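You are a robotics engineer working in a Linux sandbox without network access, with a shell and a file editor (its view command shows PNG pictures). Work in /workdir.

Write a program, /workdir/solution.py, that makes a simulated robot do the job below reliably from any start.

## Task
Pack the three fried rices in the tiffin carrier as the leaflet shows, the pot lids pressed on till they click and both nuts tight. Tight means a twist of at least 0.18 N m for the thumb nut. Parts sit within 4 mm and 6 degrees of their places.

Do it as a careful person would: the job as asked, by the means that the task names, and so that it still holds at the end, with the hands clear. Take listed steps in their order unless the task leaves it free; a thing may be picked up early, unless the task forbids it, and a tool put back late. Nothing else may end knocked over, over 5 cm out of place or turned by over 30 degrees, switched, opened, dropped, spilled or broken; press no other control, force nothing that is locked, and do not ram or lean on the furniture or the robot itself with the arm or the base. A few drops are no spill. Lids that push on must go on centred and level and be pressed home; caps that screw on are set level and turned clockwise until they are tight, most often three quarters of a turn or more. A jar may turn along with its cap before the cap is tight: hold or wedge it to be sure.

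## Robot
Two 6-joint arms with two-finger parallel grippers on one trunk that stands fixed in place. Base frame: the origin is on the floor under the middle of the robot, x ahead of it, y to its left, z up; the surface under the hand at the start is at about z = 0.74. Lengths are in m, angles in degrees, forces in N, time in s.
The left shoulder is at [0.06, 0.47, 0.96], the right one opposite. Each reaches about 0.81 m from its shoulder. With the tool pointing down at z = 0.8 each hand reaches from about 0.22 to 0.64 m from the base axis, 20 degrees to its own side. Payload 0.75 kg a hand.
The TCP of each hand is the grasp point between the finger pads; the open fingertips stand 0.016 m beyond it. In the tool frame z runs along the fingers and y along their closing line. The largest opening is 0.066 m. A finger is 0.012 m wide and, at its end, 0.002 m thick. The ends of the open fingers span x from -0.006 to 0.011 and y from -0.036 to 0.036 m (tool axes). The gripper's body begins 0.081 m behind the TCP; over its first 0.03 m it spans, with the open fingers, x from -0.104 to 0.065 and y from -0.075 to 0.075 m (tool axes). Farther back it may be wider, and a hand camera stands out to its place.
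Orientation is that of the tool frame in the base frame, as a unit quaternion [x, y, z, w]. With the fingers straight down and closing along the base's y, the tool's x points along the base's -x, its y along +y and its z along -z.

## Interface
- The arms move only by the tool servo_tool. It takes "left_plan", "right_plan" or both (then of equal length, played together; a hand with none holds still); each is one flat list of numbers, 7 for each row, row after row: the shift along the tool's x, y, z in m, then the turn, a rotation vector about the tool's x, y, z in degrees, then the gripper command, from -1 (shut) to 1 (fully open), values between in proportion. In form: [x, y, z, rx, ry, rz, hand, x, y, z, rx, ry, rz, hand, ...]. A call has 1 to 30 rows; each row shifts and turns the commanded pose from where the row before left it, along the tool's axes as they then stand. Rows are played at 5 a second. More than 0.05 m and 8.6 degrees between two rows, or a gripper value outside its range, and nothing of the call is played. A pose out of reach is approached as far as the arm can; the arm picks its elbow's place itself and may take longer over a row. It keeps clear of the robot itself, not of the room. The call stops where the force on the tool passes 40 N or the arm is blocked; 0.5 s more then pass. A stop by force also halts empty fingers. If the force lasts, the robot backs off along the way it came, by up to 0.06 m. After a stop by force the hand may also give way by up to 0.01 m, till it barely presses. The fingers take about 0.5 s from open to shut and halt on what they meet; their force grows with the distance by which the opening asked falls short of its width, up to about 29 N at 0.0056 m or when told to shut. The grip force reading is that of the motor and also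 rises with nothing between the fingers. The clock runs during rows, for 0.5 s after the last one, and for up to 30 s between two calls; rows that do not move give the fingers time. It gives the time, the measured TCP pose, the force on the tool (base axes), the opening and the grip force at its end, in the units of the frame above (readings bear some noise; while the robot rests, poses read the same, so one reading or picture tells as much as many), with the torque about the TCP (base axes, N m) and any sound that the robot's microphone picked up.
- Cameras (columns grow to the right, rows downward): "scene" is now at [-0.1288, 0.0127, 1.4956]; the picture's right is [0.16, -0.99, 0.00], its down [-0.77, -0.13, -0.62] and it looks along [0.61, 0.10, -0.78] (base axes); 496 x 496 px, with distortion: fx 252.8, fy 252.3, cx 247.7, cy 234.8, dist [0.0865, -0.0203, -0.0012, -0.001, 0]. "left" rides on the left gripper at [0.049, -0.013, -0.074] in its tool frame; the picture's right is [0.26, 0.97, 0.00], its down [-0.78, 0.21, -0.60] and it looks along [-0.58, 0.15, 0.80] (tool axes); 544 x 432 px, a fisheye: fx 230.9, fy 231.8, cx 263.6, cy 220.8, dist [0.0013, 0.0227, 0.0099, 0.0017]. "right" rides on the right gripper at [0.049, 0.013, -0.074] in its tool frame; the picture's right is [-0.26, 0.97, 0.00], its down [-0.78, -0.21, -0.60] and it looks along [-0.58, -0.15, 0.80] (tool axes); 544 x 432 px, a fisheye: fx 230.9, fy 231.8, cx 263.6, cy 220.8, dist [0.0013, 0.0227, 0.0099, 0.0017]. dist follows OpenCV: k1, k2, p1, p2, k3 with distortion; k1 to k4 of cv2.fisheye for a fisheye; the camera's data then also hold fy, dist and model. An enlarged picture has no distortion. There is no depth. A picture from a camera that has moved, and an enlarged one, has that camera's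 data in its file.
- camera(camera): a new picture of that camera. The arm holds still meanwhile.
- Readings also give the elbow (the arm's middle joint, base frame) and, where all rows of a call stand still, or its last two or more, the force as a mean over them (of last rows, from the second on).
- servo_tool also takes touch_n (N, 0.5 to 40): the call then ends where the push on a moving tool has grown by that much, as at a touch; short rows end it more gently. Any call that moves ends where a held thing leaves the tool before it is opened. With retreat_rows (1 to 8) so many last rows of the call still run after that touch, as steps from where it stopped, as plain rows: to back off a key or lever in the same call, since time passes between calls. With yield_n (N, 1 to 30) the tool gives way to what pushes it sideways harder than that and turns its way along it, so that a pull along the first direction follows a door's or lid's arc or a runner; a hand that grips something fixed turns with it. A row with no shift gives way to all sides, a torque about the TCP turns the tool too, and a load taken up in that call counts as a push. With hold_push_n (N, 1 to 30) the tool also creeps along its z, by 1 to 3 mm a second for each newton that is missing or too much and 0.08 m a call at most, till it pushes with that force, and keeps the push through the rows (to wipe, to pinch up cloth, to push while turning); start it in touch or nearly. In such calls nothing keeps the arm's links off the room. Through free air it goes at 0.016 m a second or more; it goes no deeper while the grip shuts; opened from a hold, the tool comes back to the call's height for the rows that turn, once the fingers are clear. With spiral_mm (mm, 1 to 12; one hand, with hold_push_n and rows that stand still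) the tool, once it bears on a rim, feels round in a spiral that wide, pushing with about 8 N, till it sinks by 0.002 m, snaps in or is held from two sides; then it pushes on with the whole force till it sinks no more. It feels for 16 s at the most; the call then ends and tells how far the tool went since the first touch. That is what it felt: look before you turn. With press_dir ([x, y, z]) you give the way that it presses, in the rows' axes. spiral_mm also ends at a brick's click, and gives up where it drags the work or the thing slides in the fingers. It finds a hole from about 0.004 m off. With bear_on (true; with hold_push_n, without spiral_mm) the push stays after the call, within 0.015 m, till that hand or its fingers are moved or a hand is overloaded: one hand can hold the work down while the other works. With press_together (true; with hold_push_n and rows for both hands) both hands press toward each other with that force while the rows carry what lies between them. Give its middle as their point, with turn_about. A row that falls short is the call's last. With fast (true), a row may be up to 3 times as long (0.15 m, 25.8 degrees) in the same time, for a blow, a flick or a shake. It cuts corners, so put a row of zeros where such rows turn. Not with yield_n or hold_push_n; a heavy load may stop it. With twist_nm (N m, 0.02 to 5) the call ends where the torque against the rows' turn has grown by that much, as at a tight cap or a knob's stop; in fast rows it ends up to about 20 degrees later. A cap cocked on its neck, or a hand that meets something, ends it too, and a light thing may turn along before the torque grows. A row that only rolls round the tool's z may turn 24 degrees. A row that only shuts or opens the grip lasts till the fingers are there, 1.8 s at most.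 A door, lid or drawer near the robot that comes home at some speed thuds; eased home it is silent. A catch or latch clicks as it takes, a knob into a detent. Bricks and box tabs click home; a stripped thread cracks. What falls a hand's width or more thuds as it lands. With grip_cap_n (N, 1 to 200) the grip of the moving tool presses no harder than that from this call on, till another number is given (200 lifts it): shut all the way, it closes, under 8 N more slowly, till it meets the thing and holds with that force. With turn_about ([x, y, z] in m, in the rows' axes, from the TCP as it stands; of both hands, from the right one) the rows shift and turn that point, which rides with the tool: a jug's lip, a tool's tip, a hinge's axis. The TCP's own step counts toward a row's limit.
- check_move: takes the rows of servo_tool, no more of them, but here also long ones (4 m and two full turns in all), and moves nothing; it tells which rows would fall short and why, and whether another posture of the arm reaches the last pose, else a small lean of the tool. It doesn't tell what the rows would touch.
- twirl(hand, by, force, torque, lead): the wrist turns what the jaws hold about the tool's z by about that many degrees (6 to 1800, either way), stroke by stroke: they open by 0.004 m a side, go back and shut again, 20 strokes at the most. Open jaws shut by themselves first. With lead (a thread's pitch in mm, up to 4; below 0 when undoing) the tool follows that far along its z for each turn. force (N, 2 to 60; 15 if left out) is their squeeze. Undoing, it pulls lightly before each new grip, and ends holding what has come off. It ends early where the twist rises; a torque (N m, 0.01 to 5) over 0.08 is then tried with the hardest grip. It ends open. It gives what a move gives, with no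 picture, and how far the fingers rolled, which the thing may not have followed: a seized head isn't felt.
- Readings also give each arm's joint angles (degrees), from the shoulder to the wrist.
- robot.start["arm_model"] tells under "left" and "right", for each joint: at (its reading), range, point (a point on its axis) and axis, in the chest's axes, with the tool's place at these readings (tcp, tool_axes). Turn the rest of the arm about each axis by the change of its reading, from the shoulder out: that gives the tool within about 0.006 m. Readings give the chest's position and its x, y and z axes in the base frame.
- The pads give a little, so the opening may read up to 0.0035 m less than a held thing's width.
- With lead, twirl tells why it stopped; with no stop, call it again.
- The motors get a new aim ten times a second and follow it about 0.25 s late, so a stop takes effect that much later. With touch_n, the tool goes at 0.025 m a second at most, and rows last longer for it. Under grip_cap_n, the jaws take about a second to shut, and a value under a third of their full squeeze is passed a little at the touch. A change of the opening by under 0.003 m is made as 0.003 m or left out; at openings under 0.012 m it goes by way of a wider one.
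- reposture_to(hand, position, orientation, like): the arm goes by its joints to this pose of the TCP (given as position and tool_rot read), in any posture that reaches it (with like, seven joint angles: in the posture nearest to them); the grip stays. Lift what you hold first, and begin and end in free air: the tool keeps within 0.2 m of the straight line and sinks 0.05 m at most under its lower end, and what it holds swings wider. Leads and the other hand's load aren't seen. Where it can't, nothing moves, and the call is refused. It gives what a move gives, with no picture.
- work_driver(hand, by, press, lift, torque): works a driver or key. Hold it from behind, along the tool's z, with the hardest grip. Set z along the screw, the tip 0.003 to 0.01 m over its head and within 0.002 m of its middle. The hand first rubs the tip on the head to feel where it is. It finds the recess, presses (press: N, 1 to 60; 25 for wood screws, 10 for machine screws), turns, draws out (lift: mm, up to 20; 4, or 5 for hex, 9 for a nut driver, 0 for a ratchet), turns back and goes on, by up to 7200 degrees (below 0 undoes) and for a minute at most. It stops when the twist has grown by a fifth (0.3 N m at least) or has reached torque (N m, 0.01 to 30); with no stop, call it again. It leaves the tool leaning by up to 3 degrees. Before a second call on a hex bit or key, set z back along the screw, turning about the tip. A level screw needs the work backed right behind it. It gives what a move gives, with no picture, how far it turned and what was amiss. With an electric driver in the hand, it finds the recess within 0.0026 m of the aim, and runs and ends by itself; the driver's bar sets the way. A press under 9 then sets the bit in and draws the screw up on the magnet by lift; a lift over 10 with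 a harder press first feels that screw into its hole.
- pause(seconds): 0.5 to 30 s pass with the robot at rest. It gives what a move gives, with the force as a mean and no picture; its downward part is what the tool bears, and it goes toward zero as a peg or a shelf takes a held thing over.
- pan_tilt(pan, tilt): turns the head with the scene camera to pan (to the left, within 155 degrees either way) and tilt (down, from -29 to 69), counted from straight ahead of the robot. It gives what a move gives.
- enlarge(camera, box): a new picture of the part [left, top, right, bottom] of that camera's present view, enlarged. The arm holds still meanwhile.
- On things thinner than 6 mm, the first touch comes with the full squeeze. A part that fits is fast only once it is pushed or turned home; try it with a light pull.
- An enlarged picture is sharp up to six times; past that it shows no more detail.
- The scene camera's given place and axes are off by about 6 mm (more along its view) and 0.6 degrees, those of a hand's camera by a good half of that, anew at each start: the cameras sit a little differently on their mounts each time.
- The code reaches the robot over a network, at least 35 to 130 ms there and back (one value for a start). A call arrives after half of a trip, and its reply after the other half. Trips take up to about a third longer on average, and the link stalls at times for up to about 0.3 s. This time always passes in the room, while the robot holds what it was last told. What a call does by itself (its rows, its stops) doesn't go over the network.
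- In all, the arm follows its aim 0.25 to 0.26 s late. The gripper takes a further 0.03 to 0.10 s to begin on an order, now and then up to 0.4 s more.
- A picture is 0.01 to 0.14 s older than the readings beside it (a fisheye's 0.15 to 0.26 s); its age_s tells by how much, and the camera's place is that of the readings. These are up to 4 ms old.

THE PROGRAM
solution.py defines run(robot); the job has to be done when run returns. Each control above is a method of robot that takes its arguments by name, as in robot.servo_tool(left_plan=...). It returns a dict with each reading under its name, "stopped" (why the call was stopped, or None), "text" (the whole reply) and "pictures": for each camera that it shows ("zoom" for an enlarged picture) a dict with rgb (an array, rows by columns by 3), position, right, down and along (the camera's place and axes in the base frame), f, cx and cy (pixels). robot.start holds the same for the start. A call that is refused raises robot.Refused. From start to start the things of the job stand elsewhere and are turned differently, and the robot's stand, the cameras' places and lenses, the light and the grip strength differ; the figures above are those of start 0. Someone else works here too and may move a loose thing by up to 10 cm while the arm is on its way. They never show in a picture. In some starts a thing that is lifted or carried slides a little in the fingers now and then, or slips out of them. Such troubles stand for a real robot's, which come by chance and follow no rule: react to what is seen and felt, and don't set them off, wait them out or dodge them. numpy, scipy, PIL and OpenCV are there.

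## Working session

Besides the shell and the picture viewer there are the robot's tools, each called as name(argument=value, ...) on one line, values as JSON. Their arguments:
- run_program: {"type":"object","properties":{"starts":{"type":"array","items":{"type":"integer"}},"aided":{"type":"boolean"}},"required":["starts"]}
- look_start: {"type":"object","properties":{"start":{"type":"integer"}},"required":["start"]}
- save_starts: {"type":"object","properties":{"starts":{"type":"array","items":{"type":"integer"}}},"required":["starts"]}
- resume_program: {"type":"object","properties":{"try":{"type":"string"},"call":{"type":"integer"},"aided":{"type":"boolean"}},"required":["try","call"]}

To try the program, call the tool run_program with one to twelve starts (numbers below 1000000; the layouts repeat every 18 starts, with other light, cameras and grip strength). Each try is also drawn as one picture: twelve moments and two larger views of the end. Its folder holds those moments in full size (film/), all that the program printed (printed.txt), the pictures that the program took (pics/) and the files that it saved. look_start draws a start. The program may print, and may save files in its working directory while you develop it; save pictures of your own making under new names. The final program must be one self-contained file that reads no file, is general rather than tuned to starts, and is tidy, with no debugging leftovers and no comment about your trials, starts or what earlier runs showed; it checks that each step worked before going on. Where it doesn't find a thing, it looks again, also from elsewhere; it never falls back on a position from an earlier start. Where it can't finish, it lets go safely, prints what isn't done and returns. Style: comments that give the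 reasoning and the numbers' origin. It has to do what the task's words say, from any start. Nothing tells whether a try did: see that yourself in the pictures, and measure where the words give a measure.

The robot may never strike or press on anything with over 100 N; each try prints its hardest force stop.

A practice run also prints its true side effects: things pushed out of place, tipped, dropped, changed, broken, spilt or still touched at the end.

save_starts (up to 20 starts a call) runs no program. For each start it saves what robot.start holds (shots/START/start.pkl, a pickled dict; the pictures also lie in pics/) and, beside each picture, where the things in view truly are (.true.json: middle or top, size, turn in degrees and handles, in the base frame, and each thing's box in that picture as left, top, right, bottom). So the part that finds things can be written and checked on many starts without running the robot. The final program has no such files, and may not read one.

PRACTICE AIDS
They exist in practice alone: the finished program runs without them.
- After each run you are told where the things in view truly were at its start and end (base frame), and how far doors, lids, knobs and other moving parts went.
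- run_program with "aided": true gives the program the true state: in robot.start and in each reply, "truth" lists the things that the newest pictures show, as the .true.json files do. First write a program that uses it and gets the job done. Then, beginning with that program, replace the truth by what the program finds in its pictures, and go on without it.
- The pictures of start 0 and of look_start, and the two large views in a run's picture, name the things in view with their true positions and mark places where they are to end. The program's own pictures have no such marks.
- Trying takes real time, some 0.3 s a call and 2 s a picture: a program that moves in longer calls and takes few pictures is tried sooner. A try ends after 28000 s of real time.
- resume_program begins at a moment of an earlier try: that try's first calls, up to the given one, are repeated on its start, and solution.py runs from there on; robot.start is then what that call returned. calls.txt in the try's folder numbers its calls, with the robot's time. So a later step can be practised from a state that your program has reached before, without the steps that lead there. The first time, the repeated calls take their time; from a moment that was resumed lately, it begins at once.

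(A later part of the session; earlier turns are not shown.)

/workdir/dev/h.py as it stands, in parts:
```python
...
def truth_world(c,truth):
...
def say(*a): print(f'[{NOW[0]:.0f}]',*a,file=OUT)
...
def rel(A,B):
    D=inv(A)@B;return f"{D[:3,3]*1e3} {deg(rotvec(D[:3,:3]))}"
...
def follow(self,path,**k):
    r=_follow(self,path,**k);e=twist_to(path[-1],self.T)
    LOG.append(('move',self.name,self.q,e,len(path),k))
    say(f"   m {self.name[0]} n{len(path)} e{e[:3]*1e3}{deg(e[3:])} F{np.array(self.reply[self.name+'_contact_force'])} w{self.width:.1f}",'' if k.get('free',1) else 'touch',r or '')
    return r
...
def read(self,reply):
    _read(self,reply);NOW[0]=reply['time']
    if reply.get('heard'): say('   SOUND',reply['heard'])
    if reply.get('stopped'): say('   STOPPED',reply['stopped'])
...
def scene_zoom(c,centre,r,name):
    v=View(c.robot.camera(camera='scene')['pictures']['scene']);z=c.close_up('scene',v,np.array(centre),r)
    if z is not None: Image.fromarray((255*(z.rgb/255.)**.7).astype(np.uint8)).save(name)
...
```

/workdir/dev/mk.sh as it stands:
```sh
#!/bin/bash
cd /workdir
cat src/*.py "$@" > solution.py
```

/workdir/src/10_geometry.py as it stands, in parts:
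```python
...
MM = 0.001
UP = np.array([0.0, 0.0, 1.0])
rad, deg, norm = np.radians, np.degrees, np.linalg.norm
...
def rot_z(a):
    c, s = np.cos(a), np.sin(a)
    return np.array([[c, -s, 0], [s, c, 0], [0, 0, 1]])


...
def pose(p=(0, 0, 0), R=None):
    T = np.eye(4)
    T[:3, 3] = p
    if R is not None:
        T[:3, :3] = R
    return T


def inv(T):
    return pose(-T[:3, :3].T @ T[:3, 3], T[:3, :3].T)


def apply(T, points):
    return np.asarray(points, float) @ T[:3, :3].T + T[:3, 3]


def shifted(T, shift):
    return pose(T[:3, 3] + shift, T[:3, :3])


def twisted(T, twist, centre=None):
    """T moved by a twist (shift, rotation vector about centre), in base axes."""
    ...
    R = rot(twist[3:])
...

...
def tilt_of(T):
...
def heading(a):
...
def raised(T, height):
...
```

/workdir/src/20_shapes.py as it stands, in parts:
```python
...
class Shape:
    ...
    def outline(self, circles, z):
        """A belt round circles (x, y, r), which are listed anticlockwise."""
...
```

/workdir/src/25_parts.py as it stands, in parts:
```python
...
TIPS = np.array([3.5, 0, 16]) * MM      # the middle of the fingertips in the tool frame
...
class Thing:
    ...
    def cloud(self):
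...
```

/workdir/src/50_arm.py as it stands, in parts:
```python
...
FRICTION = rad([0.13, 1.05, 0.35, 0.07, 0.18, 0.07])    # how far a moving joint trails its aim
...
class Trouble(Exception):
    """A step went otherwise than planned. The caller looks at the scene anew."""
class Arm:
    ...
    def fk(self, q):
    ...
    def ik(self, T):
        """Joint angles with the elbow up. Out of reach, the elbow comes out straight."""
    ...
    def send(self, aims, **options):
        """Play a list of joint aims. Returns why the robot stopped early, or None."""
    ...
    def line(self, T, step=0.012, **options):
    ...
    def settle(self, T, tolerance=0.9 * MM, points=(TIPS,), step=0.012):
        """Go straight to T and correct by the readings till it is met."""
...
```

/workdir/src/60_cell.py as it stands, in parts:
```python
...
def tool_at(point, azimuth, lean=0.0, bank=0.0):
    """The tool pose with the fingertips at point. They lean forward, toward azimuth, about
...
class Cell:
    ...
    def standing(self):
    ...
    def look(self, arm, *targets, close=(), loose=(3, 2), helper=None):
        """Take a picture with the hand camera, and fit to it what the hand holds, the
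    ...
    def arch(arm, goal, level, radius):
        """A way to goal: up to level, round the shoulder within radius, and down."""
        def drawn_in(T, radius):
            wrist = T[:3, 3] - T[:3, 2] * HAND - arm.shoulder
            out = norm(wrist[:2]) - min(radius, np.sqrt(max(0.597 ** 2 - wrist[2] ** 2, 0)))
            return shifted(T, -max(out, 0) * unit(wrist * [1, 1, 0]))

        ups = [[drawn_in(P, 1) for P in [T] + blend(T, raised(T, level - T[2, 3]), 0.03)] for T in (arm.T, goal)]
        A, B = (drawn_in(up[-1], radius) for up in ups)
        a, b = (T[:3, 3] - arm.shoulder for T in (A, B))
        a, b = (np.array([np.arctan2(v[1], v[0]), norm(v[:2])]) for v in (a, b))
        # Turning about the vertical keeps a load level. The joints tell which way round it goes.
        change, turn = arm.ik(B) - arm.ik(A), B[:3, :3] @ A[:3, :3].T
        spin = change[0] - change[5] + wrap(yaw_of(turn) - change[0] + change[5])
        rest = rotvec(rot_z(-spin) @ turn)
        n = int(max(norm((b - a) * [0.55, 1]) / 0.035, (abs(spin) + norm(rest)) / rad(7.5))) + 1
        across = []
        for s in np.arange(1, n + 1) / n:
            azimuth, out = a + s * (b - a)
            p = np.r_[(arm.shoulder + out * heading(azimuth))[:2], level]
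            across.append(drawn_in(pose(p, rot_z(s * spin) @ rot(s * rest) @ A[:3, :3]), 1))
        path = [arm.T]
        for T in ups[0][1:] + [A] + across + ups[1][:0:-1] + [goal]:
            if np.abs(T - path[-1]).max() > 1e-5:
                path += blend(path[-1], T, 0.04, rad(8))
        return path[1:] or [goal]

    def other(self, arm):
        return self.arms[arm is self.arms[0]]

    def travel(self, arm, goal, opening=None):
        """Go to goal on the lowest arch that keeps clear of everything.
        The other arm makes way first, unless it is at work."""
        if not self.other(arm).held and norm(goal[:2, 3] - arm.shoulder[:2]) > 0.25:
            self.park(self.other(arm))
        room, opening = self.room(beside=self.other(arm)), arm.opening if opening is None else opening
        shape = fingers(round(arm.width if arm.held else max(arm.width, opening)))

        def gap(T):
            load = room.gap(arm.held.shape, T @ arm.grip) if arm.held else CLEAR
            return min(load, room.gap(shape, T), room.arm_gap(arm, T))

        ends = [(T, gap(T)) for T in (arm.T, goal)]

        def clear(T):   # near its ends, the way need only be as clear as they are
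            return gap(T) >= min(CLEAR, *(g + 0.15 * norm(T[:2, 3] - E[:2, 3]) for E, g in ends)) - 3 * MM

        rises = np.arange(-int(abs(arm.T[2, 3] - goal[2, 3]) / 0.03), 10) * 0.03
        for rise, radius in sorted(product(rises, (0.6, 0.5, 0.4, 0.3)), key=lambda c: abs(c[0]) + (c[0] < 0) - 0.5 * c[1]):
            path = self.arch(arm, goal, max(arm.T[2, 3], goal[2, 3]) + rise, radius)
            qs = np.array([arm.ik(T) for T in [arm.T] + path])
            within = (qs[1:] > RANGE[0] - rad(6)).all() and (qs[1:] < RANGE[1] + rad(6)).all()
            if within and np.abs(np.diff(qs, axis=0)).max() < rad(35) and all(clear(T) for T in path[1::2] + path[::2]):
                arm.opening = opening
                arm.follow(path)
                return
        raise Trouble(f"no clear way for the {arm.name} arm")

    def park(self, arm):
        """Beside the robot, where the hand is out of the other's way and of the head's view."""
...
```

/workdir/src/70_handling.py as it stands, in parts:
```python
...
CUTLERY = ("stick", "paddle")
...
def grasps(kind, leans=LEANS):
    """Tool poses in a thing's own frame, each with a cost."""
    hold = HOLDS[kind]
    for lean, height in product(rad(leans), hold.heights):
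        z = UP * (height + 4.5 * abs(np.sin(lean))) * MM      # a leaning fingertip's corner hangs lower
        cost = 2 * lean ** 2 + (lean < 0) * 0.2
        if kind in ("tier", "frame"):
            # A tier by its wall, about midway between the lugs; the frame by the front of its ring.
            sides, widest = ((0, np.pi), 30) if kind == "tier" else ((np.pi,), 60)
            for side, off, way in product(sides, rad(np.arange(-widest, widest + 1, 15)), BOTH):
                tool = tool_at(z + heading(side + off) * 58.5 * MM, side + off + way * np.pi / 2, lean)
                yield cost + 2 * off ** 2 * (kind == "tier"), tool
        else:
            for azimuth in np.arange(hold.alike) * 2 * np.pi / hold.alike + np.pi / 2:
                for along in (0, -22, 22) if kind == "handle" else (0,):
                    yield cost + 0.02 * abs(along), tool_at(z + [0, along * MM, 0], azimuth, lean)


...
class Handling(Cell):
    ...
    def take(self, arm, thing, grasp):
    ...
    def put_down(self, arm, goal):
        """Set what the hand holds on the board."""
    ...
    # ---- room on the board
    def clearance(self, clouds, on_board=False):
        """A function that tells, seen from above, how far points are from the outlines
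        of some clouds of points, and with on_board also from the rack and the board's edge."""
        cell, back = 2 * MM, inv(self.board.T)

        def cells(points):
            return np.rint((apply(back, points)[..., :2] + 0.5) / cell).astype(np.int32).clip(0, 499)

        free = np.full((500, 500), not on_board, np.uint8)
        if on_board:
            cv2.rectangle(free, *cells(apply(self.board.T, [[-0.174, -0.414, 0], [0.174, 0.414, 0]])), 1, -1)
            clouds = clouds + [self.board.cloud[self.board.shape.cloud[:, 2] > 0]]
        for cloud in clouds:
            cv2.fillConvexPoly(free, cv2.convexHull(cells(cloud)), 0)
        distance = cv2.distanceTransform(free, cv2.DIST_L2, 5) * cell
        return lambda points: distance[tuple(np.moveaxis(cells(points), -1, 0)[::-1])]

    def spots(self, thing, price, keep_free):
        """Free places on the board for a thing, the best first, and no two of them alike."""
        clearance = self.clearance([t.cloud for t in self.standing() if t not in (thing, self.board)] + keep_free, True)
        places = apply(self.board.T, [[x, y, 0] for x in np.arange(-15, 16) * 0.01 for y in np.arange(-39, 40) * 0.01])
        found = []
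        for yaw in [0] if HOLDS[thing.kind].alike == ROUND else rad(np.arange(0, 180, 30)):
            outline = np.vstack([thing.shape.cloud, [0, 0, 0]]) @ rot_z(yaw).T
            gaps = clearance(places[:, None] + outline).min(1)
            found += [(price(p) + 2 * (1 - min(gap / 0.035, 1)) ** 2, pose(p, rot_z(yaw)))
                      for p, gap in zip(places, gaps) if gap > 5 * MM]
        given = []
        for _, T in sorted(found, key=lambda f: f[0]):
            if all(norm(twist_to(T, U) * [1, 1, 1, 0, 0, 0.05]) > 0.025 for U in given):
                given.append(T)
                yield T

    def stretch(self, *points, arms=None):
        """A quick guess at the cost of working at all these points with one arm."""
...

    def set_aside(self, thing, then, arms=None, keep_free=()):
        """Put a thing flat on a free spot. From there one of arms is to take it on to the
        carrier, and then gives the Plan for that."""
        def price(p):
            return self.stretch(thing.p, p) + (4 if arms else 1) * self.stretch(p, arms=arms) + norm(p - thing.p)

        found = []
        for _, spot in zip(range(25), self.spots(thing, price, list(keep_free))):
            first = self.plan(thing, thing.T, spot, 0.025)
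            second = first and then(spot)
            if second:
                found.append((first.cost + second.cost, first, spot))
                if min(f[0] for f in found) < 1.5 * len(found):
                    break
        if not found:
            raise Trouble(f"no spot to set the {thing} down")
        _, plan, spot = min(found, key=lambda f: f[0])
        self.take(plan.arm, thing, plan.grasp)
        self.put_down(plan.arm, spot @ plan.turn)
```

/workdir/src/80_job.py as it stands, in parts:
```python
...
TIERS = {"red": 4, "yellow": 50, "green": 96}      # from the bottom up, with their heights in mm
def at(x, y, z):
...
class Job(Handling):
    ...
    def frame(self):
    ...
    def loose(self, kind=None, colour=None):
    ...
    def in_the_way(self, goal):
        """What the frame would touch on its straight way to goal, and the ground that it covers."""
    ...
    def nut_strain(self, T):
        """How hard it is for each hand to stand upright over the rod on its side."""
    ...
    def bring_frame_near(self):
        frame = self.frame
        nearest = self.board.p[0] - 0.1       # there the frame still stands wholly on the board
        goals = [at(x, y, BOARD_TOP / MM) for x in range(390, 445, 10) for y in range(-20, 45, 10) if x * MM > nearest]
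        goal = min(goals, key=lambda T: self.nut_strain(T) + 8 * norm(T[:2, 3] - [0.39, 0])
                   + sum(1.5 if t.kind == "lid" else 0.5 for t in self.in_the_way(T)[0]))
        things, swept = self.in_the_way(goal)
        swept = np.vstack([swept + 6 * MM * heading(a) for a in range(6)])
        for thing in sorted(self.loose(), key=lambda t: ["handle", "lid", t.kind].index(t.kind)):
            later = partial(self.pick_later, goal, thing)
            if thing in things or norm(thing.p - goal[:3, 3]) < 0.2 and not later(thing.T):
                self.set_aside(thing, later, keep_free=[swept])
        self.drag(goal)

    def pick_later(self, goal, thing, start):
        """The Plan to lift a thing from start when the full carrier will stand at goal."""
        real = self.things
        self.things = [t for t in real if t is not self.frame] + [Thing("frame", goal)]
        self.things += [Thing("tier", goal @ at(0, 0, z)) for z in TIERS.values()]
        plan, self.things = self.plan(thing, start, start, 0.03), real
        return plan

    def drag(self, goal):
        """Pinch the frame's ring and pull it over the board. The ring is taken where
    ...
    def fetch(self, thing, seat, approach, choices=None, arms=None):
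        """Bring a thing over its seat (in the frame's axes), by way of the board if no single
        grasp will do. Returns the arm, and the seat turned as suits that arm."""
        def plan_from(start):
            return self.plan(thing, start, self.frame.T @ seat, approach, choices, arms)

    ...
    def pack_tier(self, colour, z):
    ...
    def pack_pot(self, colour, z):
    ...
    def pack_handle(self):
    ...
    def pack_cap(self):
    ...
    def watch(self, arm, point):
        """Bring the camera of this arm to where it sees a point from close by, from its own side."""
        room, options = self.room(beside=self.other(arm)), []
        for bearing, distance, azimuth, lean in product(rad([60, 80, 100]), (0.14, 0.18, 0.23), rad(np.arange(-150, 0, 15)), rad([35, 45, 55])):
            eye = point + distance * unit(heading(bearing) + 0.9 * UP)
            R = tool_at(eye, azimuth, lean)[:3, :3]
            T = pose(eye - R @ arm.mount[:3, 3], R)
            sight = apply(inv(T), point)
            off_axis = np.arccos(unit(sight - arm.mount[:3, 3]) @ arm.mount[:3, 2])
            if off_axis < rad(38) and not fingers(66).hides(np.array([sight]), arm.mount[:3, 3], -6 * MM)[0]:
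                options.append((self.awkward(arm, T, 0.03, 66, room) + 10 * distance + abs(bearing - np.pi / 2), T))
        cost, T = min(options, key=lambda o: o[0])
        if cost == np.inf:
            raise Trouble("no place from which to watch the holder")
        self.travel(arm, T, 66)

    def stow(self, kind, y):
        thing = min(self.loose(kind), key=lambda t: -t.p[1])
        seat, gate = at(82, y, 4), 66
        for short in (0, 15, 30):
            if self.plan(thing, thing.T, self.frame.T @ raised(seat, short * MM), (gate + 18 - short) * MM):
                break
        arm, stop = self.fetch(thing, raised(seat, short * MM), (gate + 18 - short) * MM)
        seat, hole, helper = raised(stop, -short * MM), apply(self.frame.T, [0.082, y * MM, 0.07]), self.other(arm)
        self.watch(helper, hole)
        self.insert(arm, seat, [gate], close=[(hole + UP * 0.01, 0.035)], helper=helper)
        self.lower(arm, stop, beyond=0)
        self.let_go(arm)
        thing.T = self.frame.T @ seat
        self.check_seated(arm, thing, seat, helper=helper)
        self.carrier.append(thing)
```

```bash
cd /workdir; python - <<'E'
def sub(f,a,b):
    s=open(f).read();assert a in s,(f,a);open(f,'w').write(s.replace(a,b))
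f='src/70_handling.py'
sub(f,'(0, -22, 22) if','(0, -18, 18, -33, 33) if')
sub(f,'cost + 0.02 * abs(along)','cost + (along / 28) ** 2')
sub(f,'''    def clearance(self, clouds, on_board=False):
        """A function that tells, seen from above, how far points are from the outlines
        of some clouds of points, and with on_board also from the rack and the board's edge."""''','''    def clearance(self, clouds):
        """A function that tells, seen from above, how far points are from the outlines of some clouds of points."""''')
sub(f,'''        free = np.full((500, 500), not on_board, np.uint8)
        if on_board:
            cv2.rectangle(free, *cells(apply(self.board.T, [[-0.174, -0.414, 0], [0.174, 0.414, 0]])), 1, -1)
            clouds = clouds + [self.board.cloud[self.board.shape.cloud[:, 2] > 0]]
''','''        free = np.ones((500, 500), np.uint8)
''')
sub(f,'''        clearance = self.clearance([t.cloud for t in self.standing() if t not in (thing, self.board)] + keep_free, True)
        places = apply(self.board.T, [[x, y, 0] for x in np.arange(-15, 16) * 0.01 for y in np.arange(-39, 40) * 0.01])
''','''        rack = self.board.cloud[self.board.shape.cloud[:, 2] > 0]
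        clearance = self.clearance([t.cloud for t in self.standing() if t not in (thing, self.board)] + [rack, *keep_free])
        places = np.array([[x, y, 0] for x in range(-150, 151, 10) for y in range(-390, 391, 10)]) * MM
''')
sub(f,'''            gaps = clearance(places[:, None] + outline).min(1)
            found += [(price(p) + 2 * (1 - min(gap / 0.035, 1)) ** 2, pose(p, rot_z(yaw)))
                      for p, gap in zip(places, gaps) if gap > 5 * MM]
''','''            # Its inner four fifths must be on the board, with 8 mm to spare.
            on_board = apply(self.board.T, places[(np.abs(places) + 0.8 * outline.max(0) < [0.162, 0.402, 1]).all(1)])
            gaps = clearance(on_board[:, None] + outline).min(1)
            found += [(price(p) + 2 * (1 - min(gap / 0.035, 1)) ** 2, pose(p, rot_z(yaw)))
                      for p, gap in zip(on_board, gaps) if gap > 6 * MM]
''')
s=open(f).read();a=s.index('    def set_aside')
s=s[:a]+'''    def find_spot(self, thing, then, arms=None, keep_free=()):
        """A Plan and a free spot to set a thing down flat, or None. From there one of
        arms is to take it on; then gives the Plan for that."""
        def price(p):
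            return self.stretch(thing.p, p) + (4 if arms else 1) * self.stretch(p, arms=arms) + norm(p - thing.p)

        found = []
        if self.plan(thing, thing.T, thing.T, 0):
            for _, spot in zip(range(20), self.spots(thing, price, keep_free)):
                first = self.plan(thing, thing.T, spot, 0.025)
                second = first and then(spot)
                if second:
                    found.append((first.cost + second.cost, first, spot))
                    if min(f[0] for f in found) < 1.5 * len(found):
                        break
        return min(found, key=lambda f: f[0])[1:] if found else None

    def set_aside(self, thing, plan, spot):
        self.take(plan.arm, thing, plan.grasp)
        self.put_down(plan.arm, spot @ plan.turn)
'''
open(f,'w').write(s)
f='src/80_job.py'
s=open(f).read();a=s.index('        goal = min(goals');b=s.index('    def pick_later')
s=s[:a]+'''        goals.sort(key=lambda T: self.nut_strain(T) + 8 * norm(T[:2, 3] - [0.39, 0])
                   + sum(1.5 if t.kind == "lid" else 0.5 for t in self.in_the_way(T)[0]))
        for goal in goals[:10]:
            moves = self.plan_clearing(goal)
            if moves is not None:
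                for move in moves:
                    self.set_aside(*move)
                return self.drag(goal)
        raise Trouble("no room for the frame within reach")

    def plan_clearing(self, goal):
        """The moves that make way for the frame and leave everything where a hand can
        still get at it, or None. They are only thought through here."""
        things, swept = self.in_the_way(goal)
        swept = np.vstack([swept + 6 * MM * heading(a) for a in range(6)])
        real, moves = {t: t.T for t in self.things}, []
        try:
            for thing in sorted(self.loose(), key=lambda t: ["handle", "lid", t.kind].index(t.kind)):
                later = partial(self.pick_later, goal, thing)
                if thing in things or norm(thing.p - goal[:3, 3]) < 0.25 and thing.kind not in CUTLERY and not later(thing.T):
                    found = self.find_spot(thing, later, keep_free=[swept])
                    if not found:
                        return None
                    moves.append((thing, *found))
                    thing.T = found[1]
            return moves
        finally:
            for thing, T in real.items():
                thing.T = T

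'''+s[b:]
a=s.index('        def plan_from');b=s.index('        self.take(plan.arm, thing, plan.grasp)\n        seat')
s=s[:a]+'''        def onward(start):
            return self.plan(thing, start, self.frame.T @ seat, approach, choices, arms)

        def within_reach(start):
            return self.plan(thing, start, start, 0, arms=arms)

        for _ in range(3):
            askew = tilt_of(thing.T) > rad(6) and thing.kind not in CUTLERY + ("tier",)
            plan = None if askew else onward(thing.T)
            if plan or thing.kind in CUTLERY:
                break
            found = self.find_spot(thing, onward, arms) or self.find_spot(thing, within_reach)
            if not found:
                break
            self.set_aside(thing, *found)
        if not plan:
            raise Trouble(f"no way to bring the {thing} to its place")
'''+s[b:]
a=s.index('        cost, T = min(options');b=s.index('        seat, hole, helper')
s=s[:a]+'''        for cost, T in sorted(options, key=lambda o: o[0])[:12]:
            if cost < np.inf and self.route(arm, T, 66):
                return self.travel(arm, T, 66)
        raise Trouble("no place from which to watch the holder")

    def stow(self, kind, y):
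        seat, gate, options = at(82, y, 4), 66, []
        for short, thing in product((0, 25), self.loose(kind)):
            plan = self.plan(thing, thing.T, self.frame.T @ raised(seat, short * MM), (gate + 18 - short) * MM)
            options.append((plan.cost + short / 25 if plan else np.inf, short, thing))
        _, short, thing = min(options, key=lambda o: o[0])
        arm, stop = self.fetch(thing, raised(seat, short * MM), (gate + 18 - short) * MM)
'''+s[b:]
open(f,'w').write(s)
f='src/60_cell.py'
sub(f,'''    def travel(self, arm, goal, opening=None):
        """Go to goal on the lowest arch that keeps clear of everything.
        The other arm makes way first, unless it is at work."""
        if not self.other(arm).held and norm(goal[:2, 3] - arm.shoulder[:2]) > 0.25:
            self.park(self.other(arm))
        room, opening = self.room(beside=self.other(arm)), arm.opening if opening is None else opening
''','''    def route(self, arm, goal, opening):
        """The lowest arch to goal that keeps clear of everything, or None."""
        room = self.room(beside=self.other(arm))
''')
sub(f,'''                arm.opening = opening
                arm.follow(path)
                return
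        raise Trouble(f"no clear way for the {arm.name} arm")
''','''                return path
        return None

    def travel(self, arm, goal, opening=None):
        """Go to goal. The other arm makes way first, unless it is at work."""
        if not self.other(arm).held and norm(goal[:2, 3] - arm.shoulder[:2]) > 0.25:
            self.park(self.other(arm))
        opening = arm.opening if opening is None else opening
        path = self.route(arm, goal, opening)
        if not path:
            raise Trouble(f"no clear way for the {arm.name} arm")
        arm.opening = opening
        arm.follow(path)
''')
E
cat > dev/x2.py <<'E'
def first_look(c,arm):
    s=np.sign(arm.shoulder[1]);B=c.board.p
    for p,az,ln in(((B[0]-.03,B[1]+s*.3,.98),-s*20,0),((B[0]-.05,s*.15,.97),-s*45,20)):
        c.travel(arm,tool_at(np.array(p),rad(az),rad(ln)));c.look(arm)
def tw(c,arm,t,seat,n,**k):
    r=c.robot.twirl(hand=arm.name,**k);arm.held=None;q0=arm.q;T1=arm.T;arm.read(r);arm.aim=arm.fk(arm.q);arm.opening=arm.width
    say('TWIRL',k,{x:r[x] for x in r if x in('fingers rolled','strokes','stopped')},r[arm.name+'_wrist_torque'],'w',arm.width,'q6',deg(q0[5]),deg(arm.q[5]),'moved',(arm.T[:3,3]-T1[:3,3])*1e3,r['text'][-200:])
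    t.level=False;c.look(arm,c.frame,t,close=[(t.middle,.03)]);say('  nut',rel(c.frame.T@seat,t.T),[(x['centre'],x['yaw'],x['tilt']) for x in c.robot.camera(camera='scene')['truth'] if 'nut' in x['name']]);scene_zoom(c,t.p,.05,f'nut{n}.png')
def nut_test(c,mode):
    R=c.arms[1];t=c.loose('nut')[0]
    arm,seat=c.fetch(t,at(0,-76,175),.032,[(0,G) for _,G in grasps('nut',[0])],[R])
    tool=lambda h,a=np.zeros(3):shifted(c.frame.T@seat,UP*h*MM+a)@inv(arm.grip)
    for k in range(2):
        c.look(arm,c.frame,close=[(t.p-UP*.004,.035)],loose=(2,1.5));arm.settle(tool(21),.8*MM,[arm.grip[:3,3]])
    c.look(arm,c.frame,close=[(t.p-UP*.004,.035)],loose=(2,1.5))
    arm.line(tool(7),.004,free=False);c.look(arm,c.frame,close=[(t.p,.035)],loose=(2,1.5));scene_zoom(c,t.p,.05,'nutA.png')
    if mode==0:
        arm.follow([tool(7,(.8+.14*a)*MM*heading(a)) for a in np.linspace(0,4*np.pi,17)[1:]]+[tool(7)],free=False);c.look(arm,c.frame,close=[(t.p,.035)],loose=(2,1.5))
        T=tool(8);arm.follow([twisted(T,np.r_[0,0,0,0,0,-rad(a)],t.p) for a in range(8,121,8)],free=False);c.look(arm,c.frame,close=[(t.p,.035)],loose=(2,1.5));scene_zoom(c,t.p,.05,'nutB.png')
    for k,by in enumerate((90,360,1800,1800,720)):
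        tw(c,arm,t,seat,k,by=by,lead=1,torque=.25)
def ring_test(c):
    arm=c.arms[0];rng=np.random.default_rng(0);T=tool_at(np.array([.40,.2,.93]),rad(-40),rad(12));c.travel(arm,T);arm.line(raised(T,.02));arm.line(T);q0=arm.ik(arm.aim)
    S=rad([.35,1.3,.6,.35,.45,.5]);D=FRICTION
    for kind in('lead','ring','ring2','one'):
        E=[]
        for i in range(14):
            q=q0+rng.standard_normal(6)*rad(.5);w=np.sign(q-arm.q)
            aims={'lead':[q+w*D]*2+[q],'ring':[q+S*a for a in(1.6,-1.45,1.3,-1.15,1,-.85,.7,-.5,.3,0)],'ring2':[q+S*a for a in(1.3,1.3,-1.1,-1.1,.9,.9,-.7,-.7,.5,.5,0)],
              'one':[q-D-rad(1.2),q-D-rad(1.2),q+D-rad(.8),q+D-rad(.4),q+D,q+D,q]}[kind]
            arm.send(aims);E.append(np.r_[deg(arm.q-q),(apply(arm.fk(arm.q),TIPS)-apply(arm.fk(q),TIPS))*1e3])
        say(kind,'mean',np.array2string(np.mean(E,0),precision=2),'sd',np.array2string(np.std(E,0),precision=2))
def experiment(robot):
    mode={226.3:0,246.3:1,191.0:2,227.6:3,231.4:4,221.3:5}[robot.start['pictures']['scene']['f']]
    c=Job(robot);truth_world(c,robot.start['truth']);L,R=c.arms
    for arm in c.arms: c.park(arm)
    c.robot.pan_tilt(pan=3,tilt=45)
    if mode==4: return ring_test(c)
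    first_look(c,L)
    if mode==5:
        for col,z in TIERS.items():
            c.pack_tier(col,z);c.pack_pot(col,z);c.pack_cap();break
        return
    c.drag(at(385,20,749));first_look(c,R)
    if mode==0: nut_test(c,0)
    if mode==1: c.pack_handle();nut_test(c,1)
    if mode==2: c.stow('stick',30);c.stow('stick',8)
    if mode==3: c.stow('paddle',-26)
E
bash dev/mk.sh dev/h.py dev/x2.py; (timeout 300 python dev/t5.py 12 8 > tmp/o1 2>&1 &  timeout 300 python dev/t5.py 15 5 > tmp/o2 2>&1; wait); cat tmp/o1 tmp/o2
```

```text
12 46s t519 potL0 S[390.  30.] frameL10 tierL0(0.3) potL0(1.0) capL0(0.7) tierR10(0.5) potL0(1.4) capL28 capL0(1.1) tierL0(0.3) potL10(0.9) capL0(0.6) lidR20(0.6) !!pack_handle:no way to bring the handle to its place!! nutR55 nutL0(0.3) nutR0(0.9) stickR45(1.8) stickR35(1.2) paddlR35 !!stow:no clear way for the left arm!!
8 38s t654 handlR45 lidR35 capL10 S[410.  10.] frameL28 tierL10(0.5) potL10(1.8) capL28(1.5) tierR10(0.6) potL28(1.8) capL28(1.3) tierL10(0.4) potL10(1.1) capL10(0.3) lidR35(2.6) handlR28(1.1) nutR45 nutL0(0.5) nutR20 nutR0(0.9) stickR45(1.5) stickR35(1.9) paddlR55(4.0)
15 59s t466 !!bring_frame_near:no room for the frame within reach!! tierL0(0.6) potL28(1.8) capL0(0.7) tierR10 tierL55(5.3) potL0(1.0) capL0(0.4) tierL0(0.3) potL10(0.9) capL0(0.6) lidL20(0.4) handlL45(4.0) nutR0 nutL0(0.6) nutR0 nutR0 nutR0 !!nut:no way to bring the nut to its place!! !!stow:no way to bring the stick to its place!! !!stow:no way to bring the stick to its place!! !!stow:no way to bring the paddle to its place!!
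5 43s t545 capL0 capR0 S[390.  20.] frameL10 tierL10(3.0) potL10(1.8) capL0(0.8) tierR10(0.3) potL28(1.8) capL0(0.6) tierL0(0.1) potL20(1.7) capR20(0.9) lidR20(0.5) handlR28(0.8) nutR35 nutL0(0.4) stickR45(1.5) stickR35(1.3) paddlR35 !!stow:no clear way for the left arm!!
```

run_program(starts=[3,21,39,57,93,111], aided=true)

```text
start 3: the program ran to its end; ended at 142 s after 100 calls; force stops 0; side effects: none; picture: runs/009_start3/film.png
truly, at the start (base frame, m): red tier middle [0.531, 0.365, 0.774], turned 57.0 degrees; red garnish pot middle [0.354, 0.19, 0.766], turned -90.0 degrees; yellow tier middle [0.399, -0.27, 0.774], turned -90.0 degrees; yellow garnish pot middle [0.39, 0.321, 0.766], turned 83.0 degrees; green tier middle [0.264, 0.353, 0.774], turned 71.0 degrees; green garnish pot middle [0.518, 0.176, 0.766], turned -112.0 degrees; carrier lid middle [0.304, -0.135, 0.764], turned -90.0 degrees; carrier handle middle [0.493, -0.1, 0.771], turned 179.0 degrees; travel chopstick middle [0.539, -0.225, 0.839], turned -90.0 degrees; travel chopstick middle [0.539, -0.275, 0.839], turned -90.0 degrees; bamboo rice paddle middle [0.537, -0.325, 0.824], turned -90.0 degrees; pot lid middle [0.314, 0.12, 0.754], turned 47.0 degrees; pot lid middle [0.279, 0.047, 0.754], turned -90.0 degrees; pot lid middle [0.279, -0.021, 0.754], turned -90.0 degrees; thumb nut middle [0.297, -0.35, 0.756], turned -2.0 degrees; tiffin carrier frame middle [0.458, 0.03, 0.843], turned -90.0 degrees
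truly, at the end (base frame, m): red tier middle [0.531, 0.365, 0.774], turned 57.0 degrees; red garnish pot middle [0.354, 0.19, 0.766], turned -90.0 degrees; yellow tier middle [0.399, -0.27, 0.774], turned -90.0 degrees; yellow garnish pot middle [0.39, 0.321, 0.766], turned 83.0 degrees; green tier middle [0.264, 0.353, 0.774], turned 71.0 degrees; green garnish pot middle [0.518, 0.176, 0.766], turned -112.0 degrees; carrier lid middle [0.304, -0.135, 0.764], turned -90.0 degrees; carrier handle middle [0.493, -0.1, 0.771], turned 179.0 degrees; travel chopstick middle [0.539, -0.225, 0.839], turned -90.0 degrees; travel chopstick middle [0.539, -0.275, 0.839], turned -90.0 degrees; bamboo rice paddle middle [0.537, -0.325, 0.824], turned -90.0 degrees; pot lid middle [0.314, 0.12, 0.754], turned 47.0 degrees; pot lid middle [0.279, 0.047, 0.754], turned -90.0 degrees; pot lid middle [0.279, -0.021, 0.754], turned -90.0 degrees; thumb nut middle [0.392, -0.058, 0.937], turned -171.0 degrees; tiffin carrier frame middle [0.405, 0.018, 0.843], turned -89.0 degrees
real 315

start 21: the program ran to its end; ended at 172 s after 104 calls; force stops 0; side effects: tiffin nut1 on the floor; picture: runs/009_start21/film.png
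truly, at the start (base frame, m): red tier middle [0.531, 0.365, 0.774], turned 57.0 degrees; red garnish pot middle [0.354, 0.19, 0.766], turned -90.0 degrees; yellow tier middle [0.399, -0.27, 0.774], turned -90.0 degrees; yellow garnish pot middle [0.39, 0.321, 0.766], turned 83.0 degrees; green tier middle [0.264, 0.353, 0.774], turned 71.0 degrees; green garnish pot middle [0.518, 0.176, 0.766], turned -112.0 degrees; carrier lid middle [0.304, -0.135, 0.764], turned -90.0 degrees; carrier handle middle [0.493, -0.1, 0.771], turned 179.0 degrees; travel chopstick middle [0.539, -0.225, 0.839], turned -90.0 degrees; travel chopstick middle [0.539, -0.275, 0.839], turned -90.0 degrees; bamboo rice paddle middle [0.537, -0.325, 0.824], turned -90.0 degrees; pot lid middle [0.314, 0.12, 0.754], turned 47.0 degrees; pot lid middle [0.279, 0.047, 0.754], turned -90.0 degrees; pot lid middle [0.279, -0.021, 0.754], turned -90.0 degrees; thumb nut middle [0.297, -0.35, 0.756], turned -2.0 degrees; tiffin carrier board middle [0.404, 0.03, 0.767], turned -90.0 degrees
truly, at the end (base frame, m): red tier middle [0.531, 0.365, 0.774], turned 57.0 degrees; red garnish pot middle [0.354, 0.19, 0.766], turned -90.0 degrees; yellow tier middle [0.399, -0.27, 0.774], turned -90.0 degrees; yellow garnish pot middle [0.39, 0.321, 0.766], turned 83.0 degrees; green tier middle [0.264, 0.353, 0.774], turned 71.0 degrees; green garnish pot middle [0.518, 0.176, 0.766], turned -112.0 degrees; carrier lid middle [0.304, -0.135, 0.764], turned -90.0 degrees; carrier handle middle [0.386, 0.017, 0.942], turned -92.0 degrees; travel chopstick middle [0.539, -0.225, 0.839], turned -90.0 degrees; travel chopstick middle [0.539, -0.275, 0.839], turned -90.0 degrees; bamboo rice paddle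 middle [0.537, -0.325, 0.824], turned -90.0 degrees; pot lid middle [0.314, 0.12, 0.754], turned 47.0 degrees; pot lid middle [0.279, 0.047, 0.754], turned -90.0 degrees; pot lid middle [0.279, -0.021, 0.754], turned -90.0 degrees; tiffin carrier frame middle [0.401, 0.017, 0.843], turned -92.0 degrees; tiffin carrier board middle [0.404, 0.03, 0.767], turned -90.0 degrees
real 368

start 39: the program ran to its end; ended at 164 s after 95 calls; force stops 0; side effects: none; picture: runs/009_start39/film.png
truly, at the start (base frame, m): red tier middle [0.531, 0.365, 0.774], turned 57.0 degrees; red garnish pot middle [0.354, 0.19, 0.766], turned -90.0 degrees; yellow tier middle [0.399, -0.27, 0.774], turned -90.0 degrees; yellow garnish pot middle [0.39, 0.321, 0.766], turned 83.0 degrees; green tier middle [0.264, 0.353, 0.774], turned 71.0 degrees; green garnish pot middle [0.518, 0.176, 0.766], turned -112.0 degrees; carrier lid middle [0.304, -0.135, 0.764], turned -90.0 degrees; carrier handle middle [0.493, -0.1, 0.771], turned 179.0 degrees; travel chopstick middle [0.539, -0.225, 0.839], turned -90.0 degrees; travel chopstick middle [0.539, -0.275, 0.839], turned -90.0 degrees; bamboo rice paddle middle [0.537, -0.325, 0.824], turned -90.0 degrees; pot lid middle [0.314, 0.12, 0.754], turned 47.0 degrees; pot lid middle [0.279, 0.047, 0.754], turned -90.0 degrees; pot lid middle [0.279, -0.021, 0.754], turned -90.0 degrees; thumb nut middle [0.297, -0.35, 0.756], turned -2.0 degrees; tiffin carrier frame middle [0.458, 0.03, 0.843], turned -90.0 degrees
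truly, at the end (base frame, m): red tier middle [0.531, 0.365, 0.774], turned 57.0 degrees; red garnish pot middle [0.354, 0.19, 0.766], turned -90.0 degrees; yellow tier middle [0.399, -0.27, 0.774], turned -90.0 degrees; yellow garnish pot middle [0.39, 0.321, 0.766], turned 83.0 degrees; green tier middle [0.264, 0.353, 0.774], turned 71.0 degrees; green garnish pot middle [0.518, 0.176, 0.766], turned -112.0 degrees; carrier lid middle [0.304, -0.135, 0.764], turned -90.0 degrees; carrier handle middle [0.493, -0.1, 0.771], turned 179.0 degrees; travel chopstick middle [0.472, 0.027, 0.843], turned -61.0 degrees; travel chopstick middle [0.471, 0.047, 0.843], turned -29.0 degrees; bamboo rice paddle middle [0.537, -0.325, 0.824], turned -90.0 degrees; pot lid middle [0.314, 0.12, 0.754], turned 47.0 degrees; pot lid middle [0.279, 0.047, 0.754], turned -90.0 degrees; pot lid middle [0.279, -0.021, 0.754], turned -90.0 degrees; thumb nut middle [0.297, -0.35, 0.756], turned -2.0 degrees; tiffin carrier frame middle [0.402, 0.02, 0.843], turned -91.0 degrees
ted
    raise Trouble(f"the {thing} does not sit in its place")
<run_path>.Trouble: the stick does not sit in its place

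real 319

start 57: the program ran to its end; ended at 65 s after 32 calls; force stops 0; side effects: none; picture: runs/009_start57/film.png
truly, at the start (base frame, m): red tier middle [0.531, 0.365, 0.774], turned 57.0 degrees; red garnish pot middle [0.354, 0.19, 0.766], turned -90.0 degrees; yellow tier middle [0.399, -0.27, 0.774], turned -90.0 degrees; yellow garnish pot middle [0.39, 0.321, 0.766], turned 83.0 degrees; green tier middle [0.264, 0.353, 0.774], turned 71.0 degrees; green garnish pot middle [0.518, 0.176, 0.766], turned -112.0 degrees; carrier lid middle [0.304, -0.135, 0.764], turned -90.0 degrees; carrier handle middle [0.493, -0.1, 0.771], turned 179.0 degrees; travel chopstick middle [0.539, -0.225, 0.839], turned -90.0 degrees; travel chopstick middle [0.539, -0.275, 0.839], turned -90.0 degrees; bamboo rice paddle middle [0.537, -0.325, 0.824], turned -90.0 degrees; pot lid middle [0.314, 0.12, 0.754], turned 47.0 degrees; pot lid middle [0.279, 0.047, 0.754], turned -90.0 degrees; pot lid middle [0.279, -0.021, 0.754], turned -90.0 degrees; thumb nut middle [0.587, -0.35, 0.753], turned -96.0 degrees; thumb nut middle [0.297, -0.35, 0.756], turned -2.0 degrees
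truly, at the end (base frame, m): red tier middle [0.531, 0.365, 0.774], turned 57.0 degrees; red garnish pot middle [0.354, 0.19, 0.766], turned -90.0 degrees; yellow tier middle [0.399, -0.27, 0.774], turned -90.0 degrees; yellow garnish pot middle [0.39, 0.321, 0.766], turned 83.0 degrees; green tier middle [0.264, 0.353, 0.774], turned 71.0 degrees; green garnish pot middle [0.518, 0.176, 0.766], turned -112.0 degrees; carrier lid middle [0.304, -0.135, 0.764], turned -90.0 degrees; carrier handle middle [0.493, -0.1, 0.771], turned 179.0 degrees; travel chopstick middle [0.539, -0.225, 0.839], turned -90.0 degrees; travel chopstick middle [0.539, -0.275, 0.839], turned -90.0 degrees; bamboo rice paddle middle [0.537, -0.325, 0.824], turned -90.0 degrees; pot lid middle [0.314, 0.12, 0.754], turned 47.0 degrees; pot lid middle [0.279, 0.047, 0.754], turned -90.0 degrees; pot lid middle [0.279, -0.021, 0.754], turned -90.0 degrees; thumb nut middle [0.587, -0.35, 0.753], turned -96.0 degrees; thumb nut middle [0.297, -0.35, 0.756], turned -2.0 degrees
firm
    raise Trouble(f"the {thing} is not seen where it was")
<run_path>.Trouble: the paddle is not seen where it was

real 120

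start 93: the program ran to its end; ended at 141 s after 62 calls; force stops 0; side effects: none; picture: runs/009_start93/film.png
truly, at the start (base frame, m): red tier middle [0.531, 0.365, 0.774], turned 57.0 degrees; red garnish pot middle [0.354, 0.19, 0.766], turned -90.0 degrees; yellow tier middle [0.399, -0.27, 0.774], turned -90.0 degrees; yellow garnish pot middle [0.39, 0.321, 0.766], turned 83.0 degrees; green tier middle [0.264, 0.353, 0.774], turned 71.0 degrees; green garnish pot middle [0.518, 0.176, 0.766], turned -112.0 degrees; carrier lid middle [0.304, -0.135, 0.764], turned -90.0 degrees; carrier handle middle [0.493, -0.1, 0.771], turned 179.0 degrees; travel chopstick middle [0.539, -0.225, 0.839], turned -90.0 degrees; travel chopstick middle [0.539, -0.275, 0.839], turned -90.0 degrees; bamboo rice paddle middle [0.537, -0.325, 0.824], turned -90.0 degrees; pot lid middle [0.314, 0.12, 0.754], turned 47.0 degrees; pot lid middle [0.279, 0.047, 0.754], turned -90.0 degrees; pot lid middle [0.279, -0.021, 0.754], turned -90.0 degrees; thumb nut middle [0.297, -0.35, 0.756], turned -2.0 degrees; tiffin carrier frame middle [0.458, 0.03, 0.843], turned -90.0 degrees
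truly, at the end (base frame, m): red tier middle [0.531, 0.365, 0.774], turned 57.0 degrees; red garnish pot middle [0.354, 0.19, 0.766], turned -90.0 degrees; yellow tier middle [0.399, -0.27, 0.774], turned -90.0 degrees; yellow garnish pot middle [0.39, 0.321, 0.766], turned 83.0 degrees; green tier middle [0.264, 0.353, 0.774], turned 71.0 degrees; green garnish pot middle [0.518, 0.176, 0.766], turned -112.0 degrees; carrier lid middle [0.304, -0.135, 0.764], turned -90.0 degrees; carrier handle middle [0.493, -0.1, 0.771], turned 179.0 degrees; travel chopstick middle [0.539, -0.225, 0.839], turned -90.0 degrees; travel chopstick middle [0.539, -0.275, 0.839], turned -90.0 degrees; bamboo rice paddle middle [0.537, -0.325, 0.824], turned -90.0 degrees; pot lid middle [0.314, 0.12, 0.754], turned 47.0 degrees; pot lid middle [0.279, 0.047, 0.754], turned -90.0 degrees; pot lid middle [0.279, -0.021, 0.754], turned -90.0 degrees; thumb nut middle [0.297, -0.35, 0.756], turned -2.0 degrees; tiffin carrier frame middle [0.458, 0.03, 0.843], turned -90.0 degrees
real 178

start 111: the program ran to its end; ended at 99 s after 56 calls; force stops 0; side effects: none; picture: runs/009_start111/film.png
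truly, at the start (base frame, m): red tier middle [0.531, 0.365, 0.774], turned 57.0 degrees; red garnish pot middle [0.354, 0.19, 0.766], turned -90.0 degrees; yellow tier middle [0.399, -0.27, 0.774], turned -90.0 degrees; yellow garnish pot middle [0.39, 0.321, 0.766], turned 83.0 degrees; green tier middle [0.264, 0.353, 0.774], turned 71.0 degrees; green garnish pot middle [0.518, 0.176, 0.766], turned -112.0 degrees; carrier lid middle [0.304, -0.135, 0.764], turned -90.0 degrees; carrier handle middle [0.493, -0.1, 0.771], turned 179.0 degrees; travel chopstick middle [0.539, -0.225, 0.839], turned -90.0 degrees; travel chopstick middle [0.539, -0.275, 0.839], turned -90.0 degrees; bamboo rice paddle middle [0.537, -0.325, 0.824], turned -90.0 degrees; pot lid middle [0.314, 0.12, 0.754], turned 47.0 degrees; pot lid middle [0.279, 0.047, 0.754], turned -90.0 degrees; pot lid middle [0.279, -0.021, 0.754], turned -90.0 degrees; thumb nut middle [0.587, -0.35, 0.753], turned -96.0 degrees; thumb nut middle [0.297, -0.35, 0.756], turned -2.0 degrees
truly, at the end (base frame, m): red tier middle [0.444, 0.03, 0.778], turned 90.0 degrees; red garnish pot middle [0.445, 0.03, 0.776], turned -165.0 degrees; yellow tier middle [0.399, -0.27, 0.774], turned -90.0 degrees; yellow garnish pot middle [0.39, 0.321, 0.766], turned 83.0 degrees; green tier middle [0.264, 0.353, 0.774], turned 71.0 degrees; green garnish pot middle [0.518, 0.176, 0.766], turned -112.0 degrees; carrier lid middle [0.304, -0.135, 0.764], turned -90.0 degrees; carrier handle middle [0.493, -0.1, 0.771], turned 179.0 degrees; travel chopstick middle [0.539, -0.225, 0.839], turned -90.0 degrees; travel chopstick middle [0.539, -0.275, 0.839], turned -90.0 degrees; bamboo rice paddle middle [0.537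, -0.325, 0.824], turned -90.0 degrees; pot lid middle [0.314, 0.12, 0.754], turned 47.0 degrees; pot lid middle [0.279, 0.047, 0.754], turned -90.0 degrees; pot lid middle [0.279, -0.021, 0.754], turned -90.0 degrees; thumb nut middle [0.587, -0.35, 0.753], turned -96.0 degrees; thumb nut middle [0.297, -0.35, 0.756], turned -2.0 degrees
d
    raise Trouble(f"the {thing} does not sit in its place")
<run_path>.Trouble: the red pot does not sit in its place

real 194
```

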